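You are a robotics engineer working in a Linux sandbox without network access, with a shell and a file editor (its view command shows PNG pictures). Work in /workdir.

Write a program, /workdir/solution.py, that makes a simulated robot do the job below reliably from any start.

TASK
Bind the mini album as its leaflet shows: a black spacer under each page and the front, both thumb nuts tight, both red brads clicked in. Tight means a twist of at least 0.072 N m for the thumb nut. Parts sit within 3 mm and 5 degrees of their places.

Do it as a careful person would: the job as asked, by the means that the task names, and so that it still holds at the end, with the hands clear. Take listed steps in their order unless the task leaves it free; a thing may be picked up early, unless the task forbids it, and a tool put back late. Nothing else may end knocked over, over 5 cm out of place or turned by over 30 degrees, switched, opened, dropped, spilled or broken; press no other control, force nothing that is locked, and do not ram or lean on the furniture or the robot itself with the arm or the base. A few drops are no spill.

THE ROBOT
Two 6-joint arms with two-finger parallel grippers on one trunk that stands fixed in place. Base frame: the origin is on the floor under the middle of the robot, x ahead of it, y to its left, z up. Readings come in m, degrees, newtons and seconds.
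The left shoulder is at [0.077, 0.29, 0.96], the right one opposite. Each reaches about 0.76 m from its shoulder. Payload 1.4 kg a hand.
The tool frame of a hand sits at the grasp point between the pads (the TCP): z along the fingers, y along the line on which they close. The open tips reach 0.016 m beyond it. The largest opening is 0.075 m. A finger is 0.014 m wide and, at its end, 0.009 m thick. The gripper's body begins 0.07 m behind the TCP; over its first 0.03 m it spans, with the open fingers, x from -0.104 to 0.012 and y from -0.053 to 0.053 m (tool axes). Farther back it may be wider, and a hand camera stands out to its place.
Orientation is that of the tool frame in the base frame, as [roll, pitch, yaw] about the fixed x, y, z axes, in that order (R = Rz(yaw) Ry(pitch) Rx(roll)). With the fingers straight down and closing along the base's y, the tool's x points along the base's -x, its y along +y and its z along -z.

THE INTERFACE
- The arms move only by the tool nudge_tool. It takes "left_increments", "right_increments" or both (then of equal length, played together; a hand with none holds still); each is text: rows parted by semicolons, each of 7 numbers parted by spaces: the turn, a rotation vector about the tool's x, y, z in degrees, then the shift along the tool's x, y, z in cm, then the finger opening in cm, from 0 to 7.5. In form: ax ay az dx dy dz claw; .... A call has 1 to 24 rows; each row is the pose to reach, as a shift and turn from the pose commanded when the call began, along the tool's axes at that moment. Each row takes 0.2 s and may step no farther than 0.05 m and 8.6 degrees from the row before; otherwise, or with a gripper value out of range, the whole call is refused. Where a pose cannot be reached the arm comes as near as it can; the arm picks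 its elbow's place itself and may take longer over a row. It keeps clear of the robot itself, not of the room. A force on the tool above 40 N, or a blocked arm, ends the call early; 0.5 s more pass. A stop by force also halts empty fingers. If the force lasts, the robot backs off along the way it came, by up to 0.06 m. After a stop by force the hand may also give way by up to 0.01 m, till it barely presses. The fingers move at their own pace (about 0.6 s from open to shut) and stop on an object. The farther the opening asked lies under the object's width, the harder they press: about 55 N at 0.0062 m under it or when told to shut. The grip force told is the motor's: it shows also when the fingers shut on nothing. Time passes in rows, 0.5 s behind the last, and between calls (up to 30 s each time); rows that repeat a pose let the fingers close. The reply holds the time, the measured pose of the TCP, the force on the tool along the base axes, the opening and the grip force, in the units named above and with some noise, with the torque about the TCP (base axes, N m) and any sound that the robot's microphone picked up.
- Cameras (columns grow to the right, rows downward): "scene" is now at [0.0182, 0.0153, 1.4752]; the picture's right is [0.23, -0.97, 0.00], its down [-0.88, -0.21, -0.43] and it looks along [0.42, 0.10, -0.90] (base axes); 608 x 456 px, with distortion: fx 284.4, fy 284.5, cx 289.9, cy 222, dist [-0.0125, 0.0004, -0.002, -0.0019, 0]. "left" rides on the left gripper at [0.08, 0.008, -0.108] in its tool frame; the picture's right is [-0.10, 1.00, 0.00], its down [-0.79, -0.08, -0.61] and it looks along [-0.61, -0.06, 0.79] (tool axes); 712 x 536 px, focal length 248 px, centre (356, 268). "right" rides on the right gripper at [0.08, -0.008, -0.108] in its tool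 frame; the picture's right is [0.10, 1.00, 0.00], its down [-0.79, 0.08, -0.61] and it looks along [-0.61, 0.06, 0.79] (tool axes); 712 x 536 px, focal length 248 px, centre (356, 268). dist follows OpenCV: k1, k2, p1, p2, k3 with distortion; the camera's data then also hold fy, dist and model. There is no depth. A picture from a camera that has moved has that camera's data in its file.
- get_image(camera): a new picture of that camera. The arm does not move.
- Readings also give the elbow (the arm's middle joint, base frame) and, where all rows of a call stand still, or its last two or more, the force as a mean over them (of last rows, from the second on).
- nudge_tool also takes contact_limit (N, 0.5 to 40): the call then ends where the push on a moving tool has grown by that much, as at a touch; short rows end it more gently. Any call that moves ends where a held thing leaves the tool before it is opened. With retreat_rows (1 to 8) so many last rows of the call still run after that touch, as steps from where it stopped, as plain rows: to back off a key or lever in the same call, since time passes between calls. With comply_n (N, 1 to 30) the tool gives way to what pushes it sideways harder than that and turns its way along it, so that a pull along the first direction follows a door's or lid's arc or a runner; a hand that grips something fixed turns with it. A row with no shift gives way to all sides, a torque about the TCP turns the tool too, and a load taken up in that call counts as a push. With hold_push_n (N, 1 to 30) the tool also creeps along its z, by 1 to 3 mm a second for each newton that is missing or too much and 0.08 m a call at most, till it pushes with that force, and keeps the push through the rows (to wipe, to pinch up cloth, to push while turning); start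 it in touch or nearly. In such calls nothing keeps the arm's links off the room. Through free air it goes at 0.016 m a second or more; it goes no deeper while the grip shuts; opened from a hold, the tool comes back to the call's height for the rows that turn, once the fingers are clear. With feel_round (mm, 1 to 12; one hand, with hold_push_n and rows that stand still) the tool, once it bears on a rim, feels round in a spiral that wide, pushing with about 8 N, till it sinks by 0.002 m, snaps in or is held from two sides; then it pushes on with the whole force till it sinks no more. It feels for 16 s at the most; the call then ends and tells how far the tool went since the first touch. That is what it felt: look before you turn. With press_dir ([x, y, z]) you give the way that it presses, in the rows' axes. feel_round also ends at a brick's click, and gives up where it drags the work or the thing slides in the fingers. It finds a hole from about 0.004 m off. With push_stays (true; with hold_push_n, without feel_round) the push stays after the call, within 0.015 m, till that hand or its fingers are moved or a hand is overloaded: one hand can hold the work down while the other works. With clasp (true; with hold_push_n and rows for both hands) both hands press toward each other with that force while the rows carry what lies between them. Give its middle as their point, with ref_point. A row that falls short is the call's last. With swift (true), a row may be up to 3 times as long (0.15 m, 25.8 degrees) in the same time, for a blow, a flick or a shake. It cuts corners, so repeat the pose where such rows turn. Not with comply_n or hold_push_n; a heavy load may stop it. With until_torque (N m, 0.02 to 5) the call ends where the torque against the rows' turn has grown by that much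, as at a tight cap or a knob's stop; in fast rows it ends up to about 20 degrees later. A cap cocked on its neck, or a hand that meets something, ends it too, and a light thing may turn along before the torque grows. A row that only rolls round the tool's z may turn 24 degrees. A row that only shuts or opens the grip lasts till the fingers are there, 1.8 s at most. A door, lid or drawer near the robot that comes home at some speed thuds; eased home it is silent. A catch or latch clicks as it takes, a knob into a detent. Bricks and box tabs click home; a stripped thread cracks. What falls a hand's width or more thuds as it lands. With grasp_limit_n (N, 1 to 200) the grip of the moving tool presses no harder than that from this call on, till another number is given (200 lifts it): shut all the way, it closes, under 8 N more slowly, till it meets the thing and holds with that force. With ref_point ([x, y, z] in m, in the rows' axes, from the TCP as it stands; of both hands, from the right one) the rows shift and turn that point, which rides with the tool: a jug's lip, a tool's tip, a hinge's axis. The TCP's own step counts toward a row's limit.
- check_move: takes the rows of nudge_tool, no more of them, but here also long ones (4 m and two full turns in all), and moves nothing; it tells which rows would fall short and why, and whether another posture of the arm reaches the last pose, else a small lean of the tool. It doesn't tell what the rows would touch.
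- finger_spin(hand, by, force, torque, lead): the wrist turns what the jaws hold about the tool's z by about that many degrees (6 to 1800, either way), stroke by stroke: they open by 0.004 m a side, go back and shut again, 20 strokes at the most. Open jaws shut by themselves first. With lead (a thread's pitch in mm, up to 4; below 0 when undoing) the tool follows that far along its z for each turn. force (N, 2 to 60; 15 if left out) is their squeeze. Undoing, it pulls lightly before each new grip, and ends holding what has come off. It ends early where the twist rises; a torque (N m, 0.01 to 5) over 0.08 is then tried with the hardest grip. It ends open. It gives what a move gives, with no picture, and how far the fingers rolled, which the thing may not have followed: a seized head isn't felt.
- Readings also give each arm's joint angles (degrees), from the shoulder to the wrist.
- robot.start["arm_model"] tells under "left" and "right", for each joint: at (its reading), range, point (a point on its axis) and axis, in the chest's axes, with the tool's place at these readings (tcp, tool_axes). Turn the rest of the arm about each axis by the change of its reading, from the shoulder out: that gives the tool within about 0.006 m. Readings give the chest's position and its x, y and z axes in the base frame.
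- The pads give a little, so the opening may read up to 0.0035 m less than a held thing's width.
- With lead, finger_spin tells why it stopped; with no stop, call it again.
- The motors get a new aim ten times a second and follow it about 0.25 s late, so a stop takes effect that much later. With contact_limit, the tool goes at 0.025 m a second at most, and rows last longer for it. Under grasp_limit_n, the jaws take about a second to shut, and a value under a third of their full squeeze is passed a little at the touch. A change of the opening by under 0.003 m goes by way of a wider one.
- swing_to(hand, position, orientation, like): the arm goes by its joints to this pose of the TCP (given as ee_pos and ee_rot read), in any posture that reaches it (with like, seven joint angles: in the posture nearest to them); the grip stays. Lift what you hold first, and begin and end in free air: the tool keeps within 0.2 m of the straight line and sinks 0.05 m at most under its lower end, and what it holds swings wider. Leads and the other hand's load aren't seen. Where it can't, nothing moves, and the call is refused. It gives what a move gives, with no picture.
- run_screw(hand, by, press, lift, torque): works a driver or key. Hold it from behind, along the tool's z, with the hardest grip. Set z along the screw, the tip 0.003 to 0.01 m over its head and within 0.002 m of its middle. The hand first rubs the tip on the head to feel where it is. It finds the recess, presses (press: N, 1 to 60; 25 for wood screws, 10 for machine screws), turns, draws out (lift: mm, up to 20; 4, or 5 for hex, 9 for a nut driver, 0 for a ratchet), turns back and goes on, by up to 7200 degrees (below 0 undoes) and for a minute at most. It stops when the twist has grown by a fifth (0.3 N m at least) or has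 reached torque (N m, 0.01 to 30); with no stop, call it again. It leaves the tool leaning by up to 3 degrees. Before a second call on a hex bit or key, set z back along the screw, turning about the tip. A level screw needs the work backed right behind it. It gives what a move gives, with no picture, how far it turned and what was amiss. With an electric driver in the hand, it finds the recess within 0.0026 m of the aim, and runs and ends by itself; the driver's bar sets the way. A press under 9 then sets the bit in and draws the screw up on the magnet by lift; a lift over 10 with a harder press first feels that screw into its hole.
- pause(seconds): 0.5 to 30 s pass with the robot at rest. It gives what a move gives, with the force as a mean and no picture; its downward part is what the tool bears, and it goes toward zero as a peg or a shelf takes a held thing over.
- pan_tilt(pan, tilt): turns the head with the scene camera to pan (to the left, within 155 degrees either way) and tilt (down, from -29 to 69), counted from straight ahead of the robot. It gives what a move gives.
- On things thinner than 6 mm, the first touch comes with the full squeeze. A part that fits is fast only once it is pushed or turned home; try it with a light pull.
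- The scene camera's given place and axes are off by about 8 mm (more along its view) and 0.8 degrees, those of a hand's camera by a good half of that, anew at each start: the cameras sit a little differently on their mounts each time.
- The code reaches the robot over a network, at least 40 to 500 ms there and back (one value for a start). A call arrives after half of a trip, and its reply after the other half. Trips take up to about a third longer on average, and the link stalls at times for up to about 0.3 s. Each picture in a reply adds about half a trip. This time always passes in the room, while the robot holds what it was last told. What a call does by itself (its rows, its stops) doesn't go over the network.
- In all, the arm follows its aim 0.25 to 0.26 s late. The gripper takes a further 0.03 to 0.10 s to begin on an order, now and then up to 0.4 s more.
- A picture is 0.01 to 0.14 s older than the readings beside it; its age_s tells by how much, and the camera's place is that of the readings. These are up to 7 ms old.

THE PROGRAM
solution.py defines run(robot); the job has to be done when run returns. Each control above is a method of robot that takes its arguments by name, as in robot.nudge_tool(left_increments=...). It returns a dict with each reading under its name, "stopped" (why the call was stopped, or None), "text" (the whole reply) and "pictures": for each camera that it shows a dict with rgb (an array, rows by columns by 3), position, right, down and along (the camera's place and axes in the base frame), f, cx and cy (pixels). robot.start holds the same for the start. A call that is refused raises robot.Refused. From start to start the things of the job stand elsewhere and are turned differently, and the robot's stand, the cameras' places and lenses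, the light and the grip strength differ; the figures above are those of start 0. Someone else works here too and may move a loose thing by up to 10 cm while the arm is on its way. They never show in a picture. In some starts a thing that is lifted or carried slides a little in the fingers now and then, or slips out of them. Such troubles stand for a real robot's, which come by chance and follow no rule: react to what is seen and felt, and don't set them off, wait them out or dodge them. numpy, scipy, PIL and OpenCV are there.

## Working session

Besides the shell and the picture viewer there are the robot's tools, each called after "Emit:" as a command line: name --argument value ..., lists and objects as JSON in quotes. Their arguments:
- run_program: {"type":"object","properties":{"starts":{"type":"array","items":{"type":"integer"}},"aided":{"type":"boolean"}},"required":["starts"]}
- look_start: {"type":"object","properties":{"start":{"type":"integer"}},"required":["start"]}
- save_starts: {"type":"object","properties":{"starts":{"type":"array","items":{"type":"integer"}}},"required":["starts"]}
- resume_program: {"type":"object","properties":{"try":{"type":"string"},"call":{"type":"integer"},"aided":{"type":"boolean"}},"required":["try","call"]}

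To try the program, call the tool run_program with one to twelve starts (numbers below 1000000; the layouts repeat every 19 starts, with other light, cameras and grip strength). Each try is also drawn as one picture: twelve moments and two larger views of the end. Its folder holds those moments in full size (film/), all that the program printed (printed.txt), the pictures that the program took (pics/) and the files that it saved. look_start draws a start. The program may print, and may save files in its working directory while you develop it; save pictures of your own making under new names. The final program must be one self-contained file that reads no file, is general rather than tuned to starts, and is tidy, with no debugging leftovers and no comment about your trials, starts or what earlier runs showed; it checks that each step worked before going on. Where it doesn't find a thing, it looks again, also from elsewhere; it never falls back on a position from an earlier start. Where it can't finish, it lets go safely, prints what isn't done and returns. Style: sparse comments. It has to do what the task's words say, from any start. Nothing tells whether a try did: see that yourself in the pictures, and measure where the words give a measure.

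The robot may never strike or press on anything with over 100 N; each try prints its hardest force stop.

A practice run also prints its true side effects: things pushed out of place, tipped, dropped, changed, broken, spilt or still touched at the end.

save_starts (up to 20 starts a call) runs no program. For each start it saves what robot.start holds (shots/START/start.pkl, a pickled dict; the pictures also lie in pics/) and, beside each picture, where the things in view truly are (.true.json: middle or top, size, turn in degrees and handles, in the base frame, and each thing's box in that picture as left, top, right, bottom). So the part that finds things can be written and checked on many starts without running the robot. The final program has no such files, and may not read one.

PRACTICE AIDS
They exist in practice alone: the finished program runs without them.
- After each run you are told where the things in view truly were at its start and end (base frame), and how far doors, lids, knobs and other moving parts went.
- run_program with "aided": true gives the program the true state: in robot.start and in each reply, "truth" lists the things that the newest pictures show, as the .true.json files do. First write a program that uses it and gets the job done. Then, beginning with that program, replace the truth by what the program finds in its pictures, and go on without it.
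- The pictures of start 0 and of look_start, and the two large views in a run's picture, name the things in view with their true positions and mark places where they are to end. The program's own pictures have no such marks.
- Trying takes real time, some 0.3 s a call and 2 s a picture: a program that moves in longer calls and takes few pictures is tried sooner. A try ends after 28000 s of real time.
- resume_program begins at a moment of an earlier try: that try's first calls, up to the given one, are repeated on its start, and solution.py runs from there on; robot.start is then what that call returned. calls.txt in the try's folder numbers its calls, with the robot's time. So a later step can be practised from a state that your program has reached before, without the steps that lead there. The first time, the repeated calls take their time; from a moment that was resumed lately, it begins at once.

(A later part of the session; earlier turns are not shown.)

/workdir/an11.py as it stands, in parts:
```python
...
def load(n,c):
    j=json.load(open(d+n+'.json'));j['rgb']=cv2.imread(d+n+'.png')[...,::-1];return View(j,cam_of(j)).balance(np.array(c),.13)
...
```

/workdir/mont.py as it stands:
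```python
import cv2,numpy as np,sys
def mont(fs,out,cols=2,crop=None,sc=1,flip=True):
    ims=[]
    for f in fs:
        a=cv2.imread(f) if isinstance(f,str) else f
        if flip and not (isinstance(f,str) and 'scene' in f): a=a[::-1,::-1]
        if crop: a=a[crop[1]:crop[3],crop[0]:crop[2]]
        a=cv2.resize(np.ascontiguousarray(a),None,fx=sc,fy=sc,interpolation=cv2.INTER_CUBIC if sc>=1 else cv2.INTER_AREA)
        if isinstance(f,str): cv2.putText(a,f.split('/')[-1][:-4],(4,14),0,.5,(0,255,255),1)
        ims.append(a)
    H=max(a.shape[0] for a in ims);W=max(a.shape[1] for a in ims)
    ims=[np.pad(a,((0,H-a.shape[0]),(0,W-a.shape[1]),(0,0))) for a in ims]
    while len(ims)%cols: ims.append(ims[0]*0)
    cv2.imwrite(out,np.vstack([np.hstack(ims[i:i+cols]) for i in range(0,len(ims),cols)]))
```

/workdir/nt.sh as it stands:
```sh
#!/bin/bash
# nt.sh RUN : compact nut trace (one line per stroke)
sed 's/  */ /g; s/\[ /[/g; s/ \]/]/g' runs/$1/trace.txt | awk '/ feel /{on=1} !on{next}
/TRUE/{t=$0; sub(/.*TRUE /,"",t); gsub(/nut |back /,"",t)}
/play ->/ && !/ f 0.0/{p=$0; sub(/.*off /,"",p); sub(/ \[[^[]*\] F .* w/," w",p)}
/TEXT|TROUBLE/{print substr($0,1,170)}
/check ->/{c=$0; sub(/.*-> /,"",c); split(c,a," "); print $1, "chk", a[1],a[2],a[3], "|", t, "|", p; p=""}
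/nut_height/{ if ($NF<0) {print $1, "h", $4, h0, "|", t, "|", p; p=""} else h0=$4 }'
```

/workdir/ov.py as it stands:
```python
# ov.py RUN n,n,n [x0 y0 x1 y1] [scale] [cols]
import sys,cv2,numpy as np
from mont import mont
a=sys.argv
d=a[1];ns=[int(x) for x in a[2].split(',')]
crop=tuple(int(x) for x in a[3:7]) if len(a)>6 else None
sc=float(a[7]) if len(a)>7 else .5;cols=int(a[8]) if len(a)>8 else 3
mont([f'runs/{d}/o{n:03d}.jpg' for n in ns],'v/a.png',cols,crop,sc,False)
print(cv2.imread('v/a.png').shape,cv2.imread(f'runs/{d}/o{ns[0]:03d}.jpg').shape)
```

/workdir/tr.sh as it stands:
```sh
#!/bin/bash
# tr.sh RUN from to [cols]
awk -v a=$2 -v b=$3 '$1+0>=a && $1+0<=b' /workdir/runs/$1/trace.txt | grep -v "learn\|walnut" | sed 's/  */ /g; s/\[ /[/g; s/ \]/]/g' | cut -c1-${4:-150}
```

```bash
cd /workdir && for s in 15 4 5 7 3 14; do echo == $s; ./nt.sh 014_start$s | head -21 | cut -c1-135; done
```

```text
== 15
128 chk [0.08 0.8 3.96 | [-40.3 20.5 42.] y-28 t1 | [-0. 0. 19.] y-45 t1 | [-1.14 -0.55 -2.92] w 16.4 f 2.2 
131 chk [0.06 1.01 3.75 | [-40.3 20.5 42.] y-28 t1 | [-0. 0. 18.] y-45 t1 | [-0.34 0.37 -0.65] w 16.4 f 3.0 
138 chk [-0.13 -0.31 5.77 | [-40.3 20.5 43.] y126 t1 | [-0. 0. 19.] y-45 t1 | [0.48 -0.96 2.33] w 16.4 f 3.0 
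140 h 4.39  | [-40.3 20.5 42.] y126 t0 | [-0. 0. 18.] y-45 t0 | 
158 h 4.31 4.72 | [-38.9 20.5 41.] y-80 t0 | [-0. 0. 18.] y-45 t0 | [1.02 -0.52 -0.02] w 17.2 f 3.0 0.1
172 h 3.31 3.57 | [-39.6 19.8 41.] y78 t0 | [-0. 0. 18.] y-45 t0 | [-0.77 -0.02 -1.3] w 17.0 f 3.0 0.1
187 h 0.77 3.35 | [-39.6 19.8 40.] y-129 t0 | [0.7 -0.7 18.] y-45 t0 | [-0.19 -0.52 -0.2] w 17.0 f 3.0 0.1
204 h 0.32 2.75 | [-39.6 19.8 40.] y21 t0 | [0.7 -0.7 18.] y-45 t0 | [-1.57 0.19 -0.55] w 16.8 f 3.0 0.1
220 h -0.43 2.7 | [-39.6 19.8 39.] y175 t0 | [0.7 -0.7 18.] y-45 t0 | [-1.52 -0.37 -0.53] w 17.2 f 3.0 0.1
236 h -1.03 1.82 | [-39.6 19.8 39.] y-28 t0 | [0.7 -0.7 18.] y-45 t0 | [-1.75 0.69 -0.68] w 17.2 f 3.0 0.1
257 h -1.18 1.2 | [-39.6 19.8 39.] y126 t0 | [0.7 -0.7 18.] y-45 t0 | [-2.21 -0.17 0.87] w 17.1 f 3.0 0.1
274 h -2.31 1.2 | [-38.9 20.5 38.] y-80 t0 | [-0. 0. 18.] y-45 t0 | [-1.48 0.64 -1.07] w 16.8 f 3.0 0.1
288 h -3.19 0.65 | [-40.3 20.5 38.] y77 t0 | [-0. 0. 18.] y-45 t0 | [-2.03 0.12 2.3] w 17.2 f 3.0 0.1
307 h -2.34 0.76 | [-39.6 19.8 37.] y-28 t0 | [-0. 0. 18.] y-45 t0 | [-1.4 0.67 -1.16] w 17.0 f 3.0 0.1
322 h 1.49 0.1 | [-38.9 21.9 40.] y-29 t2 | [-0. 0. 20.] y-46 t2 | [-2.81 1.87 -0.02] w 17.5 f 3.0 0.1
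338 h -1.6 1.95 | [-39.6 21.2 40.] y-29 t2 | [-0.7 0.7 20.] y-46 t2 | [-8.26 4.73 4.08] w 12.7 f 3.0 0.1
 355 TEXT stopped in row 20 (right hand): the held thing left the tool; the commanded pose is now the measured one
 355 play TROUBLE the right arm was stopped: stopped in row 20 (right hand): the held thing left the tool; the commanded pose is now th
 355 screw_on TROUBLE the right arm was stopped: stopped in row 20 (right hand): the held thing left the tool; the commanded pose is no
379 chk [-0.89 -2.12 19. | [-43.1 17.7 54.] y120 t1 | 
382 chk [0.32 -0.8 11.2 | [-41.7 19.1 47.] y120 t1 | 
== 4
142 chk [-0.6 0.27 4.92 | [-39.6 19.8 43.] y-10 t0 | [0.7 -0.7 18.] y-45 t0 | [-1.05 -0.45 -3.2] w 17.0 f 2.2 
146 chk [-0.78 0.41 3.67 | [-39.6 19.8 42.] y-10 t0 | [0.7 -0.7 18.] y-45 t0 | [-0.44 -0.35 -1.69] w 17.0 f 6.0 
153 chk [0.6 -0.38 4.8 | [-39.6 19.8 43.] y144 t1 | [0.7 -0.7 19.] y-45 t1 | [0.55 -0.51 0.59] w 17.0 f 6.0 
155 h 2.84  | [-39.6 19.8 42.] y144 t0 | [0.7 -0.7 18.] y-45 t0 | 
173 h 2.23 4.76 | [-39.6 19.8 41.] y-60 t0 | [0.7 -0.7 18.] y-45 t0 | [0.02 -0.15 -2.45] w 17.0 f 6.0 0.1
194 h 1.8 4.64 | [-39.6 19.8 41.] y93 t0 | [0.7 -0.7 18.] y-45 t0 | [-0.39 -0.02 -1.77] w 17.1 f 6.0 0.1
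215 h 1.46 4.19 | [-39.6 19.8 40.] y-113 t0 | [0.7 -0.7 18.] y-45 t0 | [-1.62 0.13 0.1] w 17.2 f 6.0 0.1
234 h 0.5 3.62 | [-39.6 19.8 40.] y49 t0 | [0.7 -0.7 18.] y-45 t0 | [-1.83 0.23 -2.99] w 16.9 f 6.0 0.1
251 h 0.01 3.14 | [-39.6 19.8 39.] y-159 t0 | [0.7 -0.7 18.] y-45 t0 | [-0.78 -0.23 -0.43] w 17.0 f 6.0 0.1
268 h -0.43 1.91 | [-39.6 19.8 39.] y-5 t0 | [0.7 -0.7 18.] y-45 t0 | [-4.12 0.21 -1.67] w 17.3 f 6.0 0.1
286 h -0.84 2.08 | [-39.6 19.8 39.] y158 t0 | [0.7 -0.7 18.] y-45 t0 | [-3.32 0.34 -1.34] w 17.0 f 6.0 0.1
306 h -1.6 1.08 | [-39.6 19.8 38.] y-49 t0 | [0.7 -0.7 18.] y-45 t0 | [-2.36 0.4 -1.72] w 17.2 f 6.0 0.1
324 h -1.68 0.55 | [-39.6 19.8 38.] y108 t0 | [0.7 -0.7 18.] y-45 t0 | [-2.11 0.36 -1.36] w 17.3 f 6.0 0.1
342 h -0.01 0.39 | [-40.3 19.1 40.] y-11 t3 | [-0. -1.4 19.] y-46 t3 | [-2.08 0.09 -3.] w 17.3 f 6.0 0.1
362 h 2.1 3.16 | [-39.6 21.2 40.] y-15 t0 | [-1.4 -2.8 21.] y-50 t0 | [-0.68 1.45 1.59] w 17.3 f 6.0 0.1
381 h None 0.11 | [-37.5 30.4 43.] y157 t14 | [-4.68 1.76 -0.4] w 16.6 f 6.0 0.1
 381 screw_on TROUBLE the nut is not on its post
== 5
133 chk [-0.43 -0.04 4. | [-40.3 20.5 42.] y-19 t0 | [-0.7 -0.7 18.] y-45 t0 | [-1.08 -0.49 -4.76] w 16.8 f 2.2 
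136 chk [-0.31 0.19 4.07 | [-40.3 20.5 42.] y-20 t0 | [-0.7 -0.7 18.] y-45 t0 | [-1.99 -0.02 -1.49] w 16.8 f 10.0 
142 chk [-3.16 0.85 5.75 | [-40.3 20.5 42.] y134 t0 | [-0.7 -0.7 18.] y-45 t0 | [-1.98 -0.3 -0.12] w 16.8 f 10.0 
144 h 1.54  | [-41. 19.8 42.] y134 t0 | [-0.7 -0.7 18.] y-45 t0 | 
159 h 1.18 4.14 | [-39.6 21.2 42.] y-56 t3 | [-0. 0. 19.] y-45 t3 | [-1.51 -0.47 -3.46] w 16.8 f 10.0 0.1
175 h -0.38 -1.25 | [-37.5 20.5 42.] y86 t3 | [2.1 -2.1 21.] y-48 t3 | [-0.89 -1.04 -2.08] w 16.9 f 10.0 0.1
191 h -0.94 2.59 | [-34.6 19.1 41.] y-131 t3 | [4.2 -5.7 21.] y-50 t3 | [1.84 -0.72 -5.38] w 17.1 f 10.0 0.1
208 h 3.07 -2.43 | [-38.9 17.7 43.] y16 t0 | [-2.8 -8.5 21.] y-54 t0 | [1.4 0.39 -1.76] w 17.0 f 10.0 0.1
224 h 3.06 2.97 | [-38.2 15.6 43.] y-170 t0 | [-2.8 -11.3 21.] y-55 t0 | [-4.17 0.54 -2.15] w 16.8 f 10.0 0.1
241 h 0.97 5.64 | [-36.1 20.5 40.] y-21 t5 | [-0.7 -7.8 22.] y-55 t5 | [-2.87 -0.79 -3.35] w 16.8 f 10.0 0.1
257 h 0.69 0.18 | [-36.1 20.5 40.] y123 t5 | [-0. -8.5 22.] y-55 t5 | [-0.55 -0.79 -6.14] w 16.6 f 10.0 0.1
274 h 3.24 -1.14 | [-35.4 18.4 41.] y-95 t0 | [-0.7 -10.6 21.] y-58 t0 | [0.33 -0.86 -5.16] w 16.9 f 10.0 0.1
293 h -1.24 -1.55 | [-37.5 19.1 41.] y50 t0 | [-6.4 -13.4 21.] y-64 t0 | [-1.18 -1.15 -0.85] w 17.1 f 10.0 0.1
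310 h -1.59 2.25 | [-37.5 16.3 40.] y-161 t0 | [-2.65 -3.4 -1.73] w 16.7 f 10.0 0.1
328 h -1.5 -0.57 | [-36.8 17. 38.] y16 t2 | [7.8 23.3 20.] y-10 t2 | [-2.01 -1.79 -0.69] w 16.6 f 10.0 0.1
342 h None -1.53 | [-44.5 21.9 40.] y-92 t0 | [-52.3 -22.6 21.] y-118 t0 | [-1.57 -1.54 -4.92] w 17.0 f 10.0 0.1
 342 screw_on TROUBLE the nut is not on its post
== 7
122 chk [-0.39 0.13 4.3 | [-40.3 20.5 43.] y-16 t1 | [-0. 0. 19.] y-45 t1 | [-0.51 -0.18 -3.76] w 16.8 f 2.2 
125 chk [-0.53 0.57 3.15 | [-39.6 21.2 42.] y-16 t1 | [-0. 0. 18.] y-45 t1 | [-0.93 0.22 -1.97] w 16.8 f 10.0 
131 chk [-2. 0.94 6.25 | [-39.6 21.2 42.] y137 t0 | [-0. 0. 18.] y-45 t0 | [-0.41 -0.11 0.65] w 16.8 f 10.0 
133 h 2.76  | [-40.3 20.5 42.] y137 t0 | [-0. 0. 18.] y-45 t0 | 
149 h 0.74 4.93 | [-39.6 19.8 41.] y-56 t0 | [-0. 0. 18.] y-45 t0 | [-2.67 -0.25 -2.02] w 16.8 f 10.0 0.1
164 h 3.96 4.61 | [-37.5 20.5 41.] y86 t2 | [2.8 -1.4 20.] y-47 t2 | [-3.17 -1.44 -5.12] w 16.8 f 10.0 0.1
185 h -1.19 -1.88 | [-36.8 18.4 41.] y-131 t3 | [2.8 -5.7 21.] y-49 t3 | [0.65 -2.37 -0.25] w 16.8 f 10.0 0.1
201 h 8.49 0.94 | [-33.9 18.4 43.] y16 t0 | [-0.7 -10.6 21.] y-59 t0 | [1.68 -1.43 -3.49] w 16.8 f 10.0 0.1
214 h 2.71 0.24 | [-36.1 19.1 42.] y159 t0 | [-2.1 -10.6 21.] y-59 t0 | [3.01 -1.66 -11.44] w 16.8 f 10.0 0.1
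231 h 5.04 2.01 | [-36.1 17.7 42.] y-56 t0 | [-5.7 -15.6 21.] y-65 t0 | [1.83 -2.37 -8.67] w 16.7 f 10.0 0.1
248 h 4.08 3.58 | [-35.4 19.8 42.] y87 t0 | [-9.2 -16.3 21.] y-71 t0 | [0.48 -2.21 -5.93] w 16.9 f 10.0 0.1
266 h 2.34 2.23 | [-36.1 20.5 41.] y-129 t0 | [-11.3 -17. 21.] y-75 t0 | [0.48 0.02 -3.73] w 17.0 f 10.0 0.1
280 h 1.68 1.76 | [-35.4 18.4 41.] y16 t0 | [-13.4 -20.5 21.] y-78 t0 | [1.4 -1.43 -6.04] w 16.8 f 10.0 0.1
297 h 1.07 2.4 | [-36.1 20.5 40.] y-163 t0 | [-0.3 -0.6 -4.79] w 16.9 f 10.0 0.1
315 h 4.91 1.12 | [-33.9 18.4 38.] y17 t2 | [12. 19.1 20.] y-17 t2 | [-1.61 0.29 2.75] w 17.1 f 10.0 0.1
 328 TEXT stopped in row 9 (right hand): the held thing left the tool; the commanded pose is now the measured one
 328 play TROUBLE the right arm was stopped: stopped in row 9 (right hand): the held thing left the tool; the commanded pose is now the
 328 screw_on TROUBLE the right arm was stopped: stopped in row 9 (right hand): the held thing left the tool; the commanded pose is now
352 chk [-1.16 -1.2 21.67 | [-41. 18.4 59.] y171 t2 | 
354 chk [0.43 -1.86 8.89 | [-38.2 18.4 47.] y171 t2 | 
360 chk [-1.77 -2.78 4.85 | [-40.3 17.7 43.] y171 t2 | [-1.59 -2.57 -3.46] w 16.8 f 2.2 
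== 3
147 chk [0.74 -2.54 4.69 | [-38.9 16.3 40.] y-1 t1 | [-16.3 29. 21.] y-12 t0 | [0.78 -2.33 -3.61] w 16.5 f 2.2 
151 chk [-0.39 -6.63 -2.9 | [-40.3 12. 33.] y0 t2 | [-16.3 29. 21.] y-12 t0 | [-1.05 -3.76 -7.59] w 16.5 f 3.0 
158 chk [2.88 2.13 -0.43 | [-36.8 21.2 36.] y154 t1 | [19.8 26.9 20.] y-14 t2 | [1.29 2.07 2.62] w 16.5 f 3.0 
160 h None  | [-37.5 21.9 7.] y154 t2 | [19.8 26.9 20.] y-14 t2 | 
 160 screw_on TROUBLE the nut is not on its post
== 14
121 chk [0.51 -1.42 5.34 | [-36.8 18.4 46.] y-42 t0 | [0.7 -0.7 18.] y-45 t0 | [-1.4 -1.45 -3.32] w 16.5 f 2.2 
124 chk [1.06 -1.31 4.69 | [-36.8 18.4 45.] y-42 t0 | [-0. 0. 18.] y-45 t0 | [1.13 -0.37 -1.18] w 16.5 f 6.0 
130 chk [-3.44 1.6 7.82 | [-41.7 21.9 46.] y112 t1 | [-0. 0. 18.] y-45 t0 | [0.36 0.66 0.91] w 16.5 f 6.0 
132 h None  | [-0. 0. 18.] y-45 t0 | 
 132 screw_on TROUBLE the nut is not on its post
```

```bash
cd /workdir && for s in 0 15 4; do echo == $s; grep "play ->" runs/014_start$s/trace.txt | grep "f [36].0 0.1" | sed 's/  */ /g; s/\[ /[/g; s/ \]/]/g; s/play -> False off//' | head -14 | cut -c1-130; done
```

```text
== 0
 161  [-0.86 -0.48 0.47] [0.06 0.3 -0.12] F [3.4, 3.6, -1.1] M [0.02, -0.05, 0.07] w 16.7 f 3.0 0.1
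 175  [-3.65 -0.26 1.89] [0.7 1.07 -0.22] F [5.4, 4.5, -0.7] M [0.08, 0.07, 0.07] w 17.4 f 3.0 0.1
 191  [-3.06 -0.56 1.02] [0.51 1.34 -0.47] F [-1.9, -1.3, -0.1] M [0.07, -0.09, 0.08] w 17.5 f 3.0 0.1
 206  [-3.41 0.51 -0.69] [0.18 1.09 0.] F [1.6, 2.7, 0.4] M [0.0, -0.02, 0.03] w 16.9 f 3.0 0.1
 219  [-3.37 1.02 -0.97] [0.06 0.91 -0.03] F [1.1, 2.2, -0.8] M [-0.04, -0.07, 0.03] w 17.0 f 3.0 0.1
 235  [-4.35 0.83 -0.16] [-0.02 1.88 -0.59] F [5.5, 4.0, 0.5] M [0.0, 0.05, 0.05] w 17.2 f 3.0 0.1
 252  [-3.81 0.37 -0.97] [-0.18 1.1 -0.28] F [4.7, 4.5, 0.6] M [0.03, 0.02, 0.07] w 16.8 f 3.0 0.1
 269  [-2.75 0.15 -0.04] [0.3 1.09 -0.32] F [2.3, 3.3, 0.2] M [-0.05, 0.02, 0.08] w 17.3 f 3.0 0.1
 281  [-4.06 0.3 -0.48] [0.33 0.75 -0.01] F [6.9, 5.9, 0.4] M [-0.04, 0.01, 0.03] w 17.3 f 3.0 0.1
 296  [-1.22 0.58 -2.81] [0.17 0.33 0.29] F [1.5, 1.9, -0.4] M [0.04, -0.03, 0.1] w 17.2 f 3.0 0.1
 312  [-9.48 3.38 -0.26] [0.76 2.1 1.17] F [5.9, 6.3, -1.5] M [0.08, 0.12, 0.18] w 12.9 f 3.0 0.1
 329  [0.39 1.05 0.96] [0.26 0.24 -0.22] F [-2.3, -0.3, -0.2] M [0.05, -0.04, 0.02] w 17.3 f 3.0 0.1
 345  [-10.05 3.91 4.54] [0.87 2.2 1.27] F [-1.6, -0.3, -0.7] M [0.04, 0.0, 0.15] w 13.0 f 3.0 0.1
 362  [-11.18 4.21 1.02] [1.04 2.31 0.94] F [5.8, 6.7, -1.9] M [0.13, 0.11, 0.21] w 11.3 f 3.0 0.1
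== 15
 156  [1.02 -0.52 -0.02] [0.15 0.58 -0.27] F [-0.3, 1.4, -0.6] M [0.0, -0.02, 0.05] w 17.2 f 3.0 0.1
 171  [-0.77 -0.02 -1.3] [0.18 0.27 -0.31] F [6.0, 5.3, -0.4] M [-0.05, 0.06, 0.09] w 17.0 f 3.0 0.1
 185  [-0.19 -0.52 -0.2] [0.33 -0.23 -0.31] F [-0.7, 0.0, 0.3] M [0.02, -0.03, 0.08] w 17.0 f 3.0 0.1
 202  [-1.57 0.19 -0.55] [0.45 0.66 -0.28] F [2.0, 2.6, -0.8] M [-0.04, 0.02, 0.04] w 16.8 f 3.0 0.1
 218  [-1.52 -0.37 -0.53] [0.32 0.12 -0.02] F [0.9, 1.4, -1.7] M [0.02, 0.06, 0.02] w 17.2 f 3.0 0.1
 234  [-1.75 0.69 -0.68] [0.28 0.99 -0.09] F [4.4, 4.6, -0.9] M [-0.06, 0.0, 0.07] w 17.2 f 3.0 0.1
 256  [-2.21 -0.17 0.87] [0.01 0.47 0.37] F [1.9, 1.9, -1.5] M [0.08, 0.01, 0.05] w 17.1 f 3.0 0.1
 273  [-1.48 0.64 -1.07] [0.13 0.72 -0.08] F [0.4, 0.9, 0.2] M [0.04, -0.03, 0.03] w 16.8 f 3.0 0.1
 287  [-2.03 0.12 2.3] [0.66 0.41 -0.29] F [4.4, 2.9, -1.4] M [-0.01, 0.05, 0.06] w 17.2 f 3.0 0.1
 306  [-1.4 0.67 -1.16] [-0.49 0.24 0.07] F [5.7, 5.5, -0.5] M [0.03, 0.08, 0.1] w 17.0 f 3.0 0.1
 321  [-2.81 1.87 -0.02] [0.42 0.08 -0.13] F [1.9, 2.1, 0.7] M [-0.01, 0.05, 0.09] w 17.5 f 3.0 0.1
 337  [-8.26 4.73 4.08] [1.1 2.1 0.99] F [-1.1, 1.9, -0.2] M [0.07, -0.01, 0.14] w 12.7 f 3.0 0.1
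== 4
 172  [0.02 -0.15 -2.45] [0.1 0.37 0.03] F [2.5, 2.9, 0.1] M [-0.12, -0.04, 0.05] w 17.0 f 6.0 0.1
 192  [-0.39 -0.02 -1.77] [-0.13 0.81 0.25] F [3.1, 2.9, -1.6] M [0.02, -0.05, 0.04] w 17.1 f 6.0 0.1
 213  [-1.62 0.13 0.1] [-0.34 1.11 0.03] F [-1.0, -0.2, -1.7] M [0.08, -0.08, 0.0] w 17.2 f 6.0 0.1
 232  [-1.83 0.23 -2.99] [-0.21 0.54 0.06] F [1.2, 2.3, 0.3] M [-0.03, -0.05, 0.08] w 16.9 f 6.0 0.1
 250  [-0.78 -0.23 -0.43] [-0.02 0.65 -0.21] F [1.3, 1.9, -2.3] M [0.06, 0.01, 0.02] w 17.0 f 6.0 0.1
 266  [-4.12 0.21 -1.67] [-0.12 1.19 -0.06] F [-2.1, 0.3, -0.9] M [0.04, 0.02, 0.06] w 17.3 f 6.0 0.1
 284  [-3.32 0.34 -1.34] [0.13 1.28 -0.13] F [4.0, 3.0, -0.7] M [0.07, -0.05, 0.11] w 17.0 f 6.0 0.1
 304  [-2.36 0.4 -1.72] [0.08 0.76 0.03] F [0.4, 0.5, 0.9] M [0.06, -0.04, 0.04] w 17.2 f 6.0 0.1
 322  [-2.11 0.36 -1.36] [0.23 1.09 0.42] F [1.9, 2.6, -2.3] M [0.03, -0.06, 0.05] w 17.3 f 6.0 0.1
 341  [-2.08 0.09 -3.] [0.25 0.54 0.68] F [1.0, 2.7, -0.4] M [0.07, -0.02, 0.07] w 17.3 f 6.0 0.1
 361  [-0.68 1.45 1.59] [0.28 0.5 0.15] F [6.6, 6.0, -0.6] M [0.0, 0.06, 0.1] w 17.3 f 6.0 0.1
 380  [-4.68 1.76 -0.4] [-0.81 0.41 -3.22] F [5.4, 3.9, -1.0] M [0.04, 0.05, 0.01] w 16.6 f 6.0 0.1
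```

```bash
cd /workdir && ./tr.sh 014_start14 95 133 170 | grep -v " go " | head -70; ./tr.sh 014_start3 125 148 170 | grep -v " go " | head -40
```

```text
 95 TRUE nut [-0. -8.5 11.] y-151 t0 | back [-0. 0. 18.] y-45 t0
 95 lock [0. 0.67 0.] 0.83
 95 o021 brass 0.9 39 [-0.09 -0.79 -0.01 0.01 0. 0.] 
 95 sight_knob -> True [370.1 -32.4 762.2] yaw 0.0 lean 0.0 sd [0.31 0.32 0.1]
 102 TRUE nut [0.7 -7.8 11.] y-151 t0 | back [0.7 -0.7 18.] y-45 t0
 102 lock [1.33 0.67 0.] 0.87
 102 o022 brass 0.85 40 [-1.2 -0.55 -0.01 0.01 0. 0.] 
 102 sight_knob -> True [370.2 -32.3 762.2] yaw 0.0 lean 0.0 sd [0.32 0.32 0.1]
 105 grip -> w 16.5 f 42.1
 105 TRUE nut [2.1 -7.8 12.] y-151 t0 | back [0.7 -0.7 18.] y-45 t0
 105 lock [2. 1.33 0.] 0.95
 105 o023 brass 0.95 20 [-0.56 -1.46 -0. 0. 0. -0.] 
 105 sight_knob -> True [372.2 -33.2 762.2] yaw 0.0 lean 0.0 sd [0.32 0.32 0.1]
 112 TRUE nut [-41. 17. 56.] y-42 t0 | back [0.7 -0.7 18.] y-45 t0
 112 lock [0. 0. -2.25] 0.94
 112 o024 brass 0.8 20 [0.01 0.02 1.55 -0.01 0.01 0.] 
 112 check -> [-3.03 -2.44 16.46 -0.19 1.23 154.51]
 114 TRUE nut [-37.5 20.5 55.] y-43 t1 | back [0.7 -0.7 18.] y-45 t0
 114 lock [0. 0. -1.5] 0.94
 114 o025 brass 0.8 20 [-0.01 0.03 1.07 -0.02 -0. -0.] 
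 114 check -> [-0.03 0.83 14.51 -0.2 0.16 153.66]
 114 feel sway [2. 2.]
 121 play -> False off [-1.4 -1.45 -3.32] [-0.57 0.4 0.3] F [-0.8, -2.2, 2.5] M [0.07, 0.01, 0.01] w 16.5 f 2.2 
 121 TRUE nut [-36.8 18.4 46.] y-42 t0 | back [0.7 -0.7 18.] y-45 t0
 121 lock [0. 0. -2.] 0.94
 121 o026 brass 0.7 20 [0.01 0.02 1.58 -0.02 0.01 0.] 
 121 check -> [0.51 -1.42 5.34 -0.03 0.88 154.08]
 124 play -> False off [1.13 -0.37 -1.18] [-0.24 0.15 -0.06] F [-5.4, -5.6, 8.4] M [0.03, -0.07, -0.03] w 16.5 f 6.0 
 124 TRUE nut [-36.8 18.4 45.] y-42 t0 | back [-0. 0. 18.] y-45 t0
 124 lock [0. 0. -1.5] 0.94
 124 o027 brass 0.8 20 [0. 0.02 1.23 -0.02 0. -0.] 
 124 check -> [1.06 -1.31 4.69 0.16 1.05 154.07]
 130 play -> False off [0.36 0.66 0.91] [0.39 0.8 -0.22] F [-2.7, -0.7, -0.4] M [0.05, -0.04, 0.01] w 16.5 f 6.0 
 130 TRUE nut [-41.7 21.9 46.] y112 t1 | back [-0. 0. 18.] y-45 t0
 130 lock [0. 0. 0.] 0.95
 130 o028 brass 0.75 20 [-0.01 0.01 0.46 -0.01 -0.01 0.] 
 130 check -> [-3.44 1.6 7.82 0.12 1.15 -52.32]
 132 grip -> w 35.7 f 0.1
 132 TRUE back [-0. 0. 18.] y-45 t0
 132 lock [0. 0. -2.] 0.37
 132 o029 brass 0.0 37 [-0. 0.01 -0.11 -0. -0. -0.] 
 132 nut_height -> None hand [-5.45 2.21 13.54] head -103
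 132 screw_on TROUBLE the nut is not on its post
 132 recover nut
 133 grip -> w 35.7 f 0.1
 127 grip -> w 16.3 f 41.2
 127 TRUE nut [11.3 -7.1 11.] y-109 t0 | back [-0. 0. 18.] y-45 t0
 127 lock [2.67 0.67 0.] 0.97
 127 o023 brass 0.88 24 [-1.4 -0.89 -0. 0. -0. -0.] 
 127 sight_knob -> True [385.1 -29.3 771.3] yaw -0.0 lean 0.0 sd [0.31 0.32 0.1]
 138 TRUE nut [-40.3 20.5 56.] y-1 t0 | back [-16.3 29. 21.] y-12 t0
 138 lock [0. 0. -1.25] 0.93
 138 o024 brass 0.92 24 [0.02 0.01 1.41 -0.01 0.01 -0.] 
 138 check -> [-0.11 2. 20.61 0.38 -0.9 153.76]
 141 TRUE nut [-38.9 17.7 46.] y-1 t1 | back [-16.3 29. 21.] y-12 t0
 141 lock [0. 0. -1.] 0.94
 141 o025 brass 0.88 24 [0.01 0.01 1.21 -0.01 0.01 -0.] 
 141 check -> [0.73 -1.47 10.39 -0.03 0.79 153.93]
 141 feel sway [2. 2.]
 147 play -> False off [0.78 -2.33 -3.61] [-0.57 0.1 0.01] F [-1.7, -1.7, -0.1] M [0.02, 0.0, 0.02] w 16.5 f 2.2 
 147 TRUE nut [-38.9 16.3 40.] y-1 t1 | back [-16.3 29. 21.] y-12 t0
 147 lock [0. 0. -1.25] 0.91
 147 o026 brass 0.88 24 [0.02 0.01 1.38 -0.01 0.01 -0.] 
 147 check -> [0.74 -2.54 4.69 -0.04 0.79 154.05]
```

```bash
cd /workdir && awk '$1>=94 && $1<=121' runs/014_start14/trace.txt | sed 's/  */ /g; s/\[ /[/g; s/ \]/]/g' | grep "go ->\|learn\|walnut\|grip" | cut -c1-150; echo; awk '$1>=126 && $1<=139' runs/014_start3/trace.txt | sed 's/  */ /g; s/\[ /[/g; s/ \]/]/g' | grep "go ->\|learn\|walnut\|grip" | cut -c1-150; python3 ov.py 014_start14 21,22,23,24,26,29 250 100 850 700 .8 3
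```

```text
 94 go -> [369. -33. 799.] x1 off [-1.03 -0.2 0.85] [-0.29 -0.02 0.26] F [0.1, 0.0, 2.0] w 36.1
 94 o020 walnut 0.98 465 [-0.34 0.03 0. -0.15 0.1 0.15] 
 94 learn [-0.34 0.03 0. -0.15 0.1 0.15] -> [0.02 -0. 0. -0.08 0.07 0.05]
 95 go -> [370. -32. 788.] x1 off [-0.25 -0.09 -0.83] [0.11 0.26 0.04] F [-4.9, -3.4, 1.7] w 36.1
 95 o021 walnut 0.99 479 [-0.04 0.04 0.04 -0.11 0.22 0.13] 
 95 learn [-0.04 0.04 0.04 -0.11 0.22 0.13] -> [0.07 0. 0.01 -0.06 0.15 0.07]
 102 go -> [370. -32. 781.] x5 off [0.07 -0.08 0.06] [0.22 -0.08 0.11] F [1.0, 2.6, -0.8] w 36.3
 102 o022 walnut 0.98 485 [0.84 -0.5 0.65 0.12 0.62 0.2] 
 102 learn [0.84 -0.5 0.65 0.12 0.62 0.2] -> [0.3 -0.07 0.16 0.07 0.46 0.16]
 105 grip -> w 16.5 f 42.1
 105 o023 walnut 0.95 507 [-0.29 0.03 -0.01 -0.03 0.31 0.14] 
 105 learn [-0.29 0.03 -0.01 -0.03 0.31 0.14] -> [-0. 0.01 -0.01 -0.02 0.19 0.09]
 107 go -> [370. -34. 796.] x1 off [1.18 0.92 -1.68] [0.21 -0.33 -0.24] F [2.7, 1.8, -1.8] w 16.5
 108 go -> [371. -33. 826.] x1 off [0.91 0.01 -0.03] [0.11 -0.01 -0.01] F [5.5, 3.5, -1.5] w 16.5
 112 go -> [363. 14. 829.] x1 off [-2.42 -0.27 0.01] [-0.11 0.26 0.52] F [2.0, 2.4, -1.3] w 16.5
 112 o024 walnut 0.9 621 [1.44 0.89 2.02 1.08 0.22 -0.1] 
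 112 learn [1.44 0.89 2.02 1.08 0.22 -0.1] -> [0.02 0.02 0.4 0.45 0.17 -0.02]
 114 go -> [363. 14. 823.] x1 off [0.39 0.16 2.22] [-0.01 0.01 -0.22] F [0.5, 0.8, 0.5] w 16.5
 114 o025 walnut 0.89 614 [0.15 -0.38 -0.11 0.42 0.25 0.05] 
 114 learn [0.15 -0.38 -0.11 0.42 0.25 0.05] -> [0.03 -0.07 0.01 0.29 0.13 0.03]
 121 o026 walnut 0.9 620 [-2.42 -0.19 -0.7 0.22 0.21 0.25] 
 121 learn [-2.42 -0.19 -0.7 0.22 0.21 0.25] -> [-0.22 -0.07 -0.15 0.16 -0.06 0.12]

 127 grip -> w 16.3 f 41.2
 127 o023 walnut 0.98 580 [-1.31 -1.91 -1.59 -0.61 -0.19 -0.06] 
 127 learn [-1.31 -1.91 -1.59 -0.61 -0.19 -0.06] -> [-0.13 -0.08 -0.17 -0.2 -0.12 -0.06]
 129 go -> [386. -29. 804.] x1 off [0.96 0.59 -10.9] [0.06 -0.06 0.] F [-4.3, 0.4, 22.2] w 16.3
 131 go -> [387. -28. 835.] x1 off [-3.33 -5.5 -39.48] [0.2 2.42 0.21] F [-3.3, -1.1, 6.3] w 16.5
 137 go -> [368. 27. 838.] x2 off [-1.3 0.14 -4.12] [-0.7 -0.02 0.68] F [0.9, 0.1, -1.2] w 16.5
 138 go -> [368. 27. 838.] x1 off [1.2 1.28 2.31] [0.57 -0.41 -0.28] F [2.8, 1.9, -0.9] w 16.5
 138 o024 walnut 0.48 661 [1. 2.23 0.89 -2.47 0.33 -0.21] (2 fits)
(960, 1440, 3) (842, 1024, 3)
```

View /workdir/v/a.png

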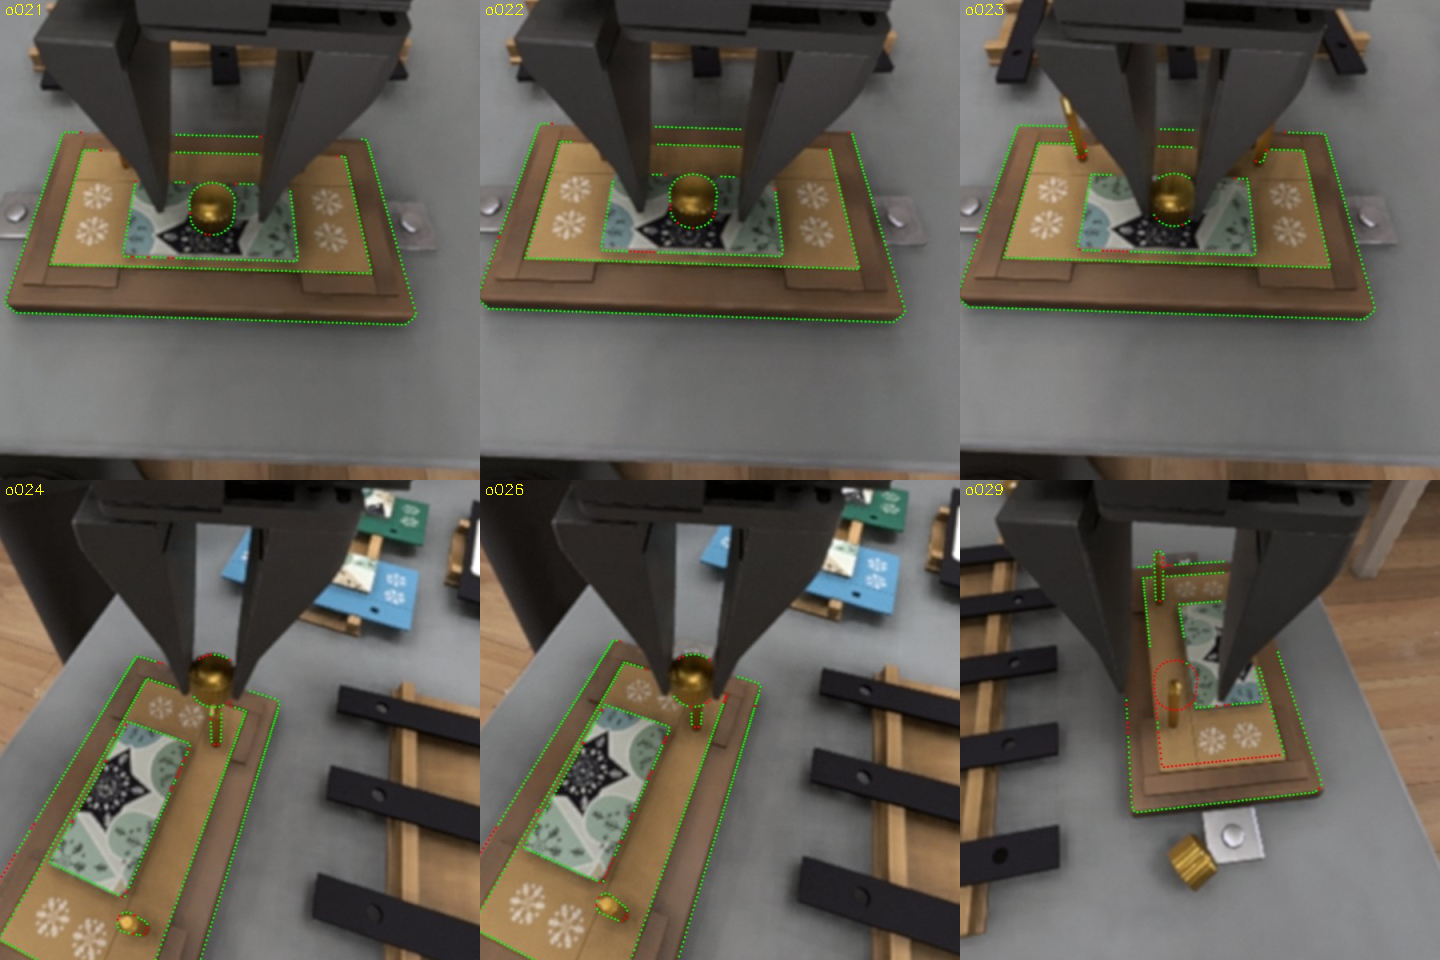

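```bash
cd /workdir && awk '$1>=92 && $1<=131' runs/014_start3/trace.txt | sed 's/  */ /g; s/\[ /[/g; s/ \]/]/g' | grep "go ->\|grip\|TRUE\|play\|TEXT\|sight_k\|learn" | cut -c1-150; python3 - <<'E'
from lib import *
L=pickle.load(open('runs/014_start3/log.pkl','rb'))
for l in L:
    if l[0]=='sense' and 108<l[-1]<134: print(round(l[-1],1),l[3][:3,3]*1000,l[4],round(l[6]*1000,1))
E
```

```text
 93 grip -> w 27.7 f 0.1
 95 go -> [371. -28. 816.] x2 off [0.83 0.38 2.29] [0.02 -0.11 -0.09] F [-0.1, -0.9, -3.8] w 27.7
 95 plan -> nut cost 9 right grip [-0. -0. 19.] tilt 0
 96 go -> [372. -27. 835.] x1 off [0.87 0.25 -0.93] [-0.01 -0.12 -0.18] F [3.9, 2.4, -1.5] w 36.5
 99 go -> [376. -24. 835.] x1 off [-0.05 -2.31 -0.3] [-0.09 -0.08 -0.32] F [-4.3, -3.3, -0.2] w 36.5
 100 go -> [376. -24. 808.] x1 off [0.62 0.88 -0.66] [0.32 0.19 0.3] F [2.3, 0.4, 1.3] w 36.5
 100 TRUE nut [1.4 -7.1 11.] y-113 t0 | back [-0. 0. 18.] y-45 t0
 100 learn [-0.65 0.52 1.21 -0.21 0.21 0.28] -> [0.05 -0. 0.05 -0.12 0.12 0.08]
 100 sight_knob -> True [378.9 -22.6 771.2] yaw 0.0 lean 0.0 sd [0.32 0.33 0.1]
 102 go -> [379. -23. 797.] x1 off [-0.28 -0.45 -0.23] [-0.09 0.08 0.11] F [-0.8, -0.4, 0.4] w 36.5
 102 TRUE nut [1.4 -7.1 11.] y-113 t0 | back [-0. 0. 18.] y-45 t0
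 102 learn [0.58 -0.1 -0.02 -0.15 0.15 0.02] -> [0.12 -0.01 -0. -0.08 0.11 0.02]
 102 sight_knob -> True [378.9 -22.7 771.2] yaw 0.0 lean 0.0 sd [0.31 0.32 0.1]
 114 go -> [379. -23. 790.] x8 off [0.23 0.15 2.1] [-0.19 0.03 -0.03] F [-2.7, 2.3, 16.2] w 36.2
 114 TRUE nut [1.4 -7.1 10.] y-113 t0 | back [-0. 0. 18.] y-45 t0
 114 learn [0.24 -0.65 -1.17 -0.26 0.07 0.04] -> [0.05 -0.02 -0.21 -0.1 0.06 0.02]
 114 sight_knob -> True [378.7 -23. 771.2] yaw 0.0 lean 0.0 sd [0.31 0.32 0.1]
 125 go -> [379. -23. 790.] x8 off [-0.06 0.49 1.54] [0.38 -0.13 0.01] F [-5.5, 2.8, 27.5] w 36.0
 127 grip -> w 16.3 f 41.2
 127 TRUE nut [11.3 -7.1 11.] y-109 t0 | back [-0. 0. 18.] y-45 t0
 127 learn [-1.31 -1.91 -1.59 -0.61 -0.19 -0.06] -> [-0.13 -0.08 -0.17 -0.2 -0.12 -0.06]
 127 sight_knob -> True [385.1 -29.3 771.3] yaw -0.0 lean 0.0 sd [0.31 0.32 0.1]
 129 go -> [386. -29. 804.] x1 off [0.96 0.59 -10.9] [0.06 -0.06 0.] F [-4.3, 0.4, 22.2] w 16.3
 131 go -> [387. -28. 835.] x1 off [-3.33 -5.5 -39.48] [0.2 2.42 0.21] F [-3.3, -1.1, 6.3] w 16.5
108.5 [377.8 -37.9 787. ] [0.9, 2.2, 7.4] 36.3
110.0 [377.6 -38.  786.6] [-1.8, 0.6, 10.3] 36.3
111.3 [377.5 -38.  786.5] [-2.4, 1.5, 12.8] 36.3
112.7 [377.4 -38.2 786.5] [-1.8, 3.0, 15.1] 36.2
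114.0 [377.7 -38.3 786.2] [-2.7, 2.3, 16.2] 36.2
116.1 [377.7 -38.4 785.8] [-2.7, 3.2, 18.4] 36.1
117.5 [377.6 -38.5 785.7] [-4.9, 1.2, 20.2] 36.1
118.8 [377.4 -38.5 785.8] [-2.4, 3.0, 22.2] 36.1
120.2 [377.4 -38.4 785.3] [-3.9, 3.7, 24.9] 36.1
121.6 [377.5 -38.5 785. ] [-6.5, 0.2, 24.4] 36.0
122.9 [376.1 -40.1 784.3] [-3.9, 4.9, 27.0] 36.0
123.9 [377.1 -38.7 785.2] [-5.9, 2.1, 26.7] 36.0
124.8 [377.1 -38.9 784.7] [-5.5, 2.8, 27.5] 36.0
126.7 [382.3 -45.1 783.7] [-3.8, 1.2, 26.5] 16.3
129.0 [383.3 -44.5 784.8] [-4.3, 0.4, 22.2] 16.3
130.8 [380.1 -49.7 788.1] [-3.3, -1.1, 6.3] 16.5
```

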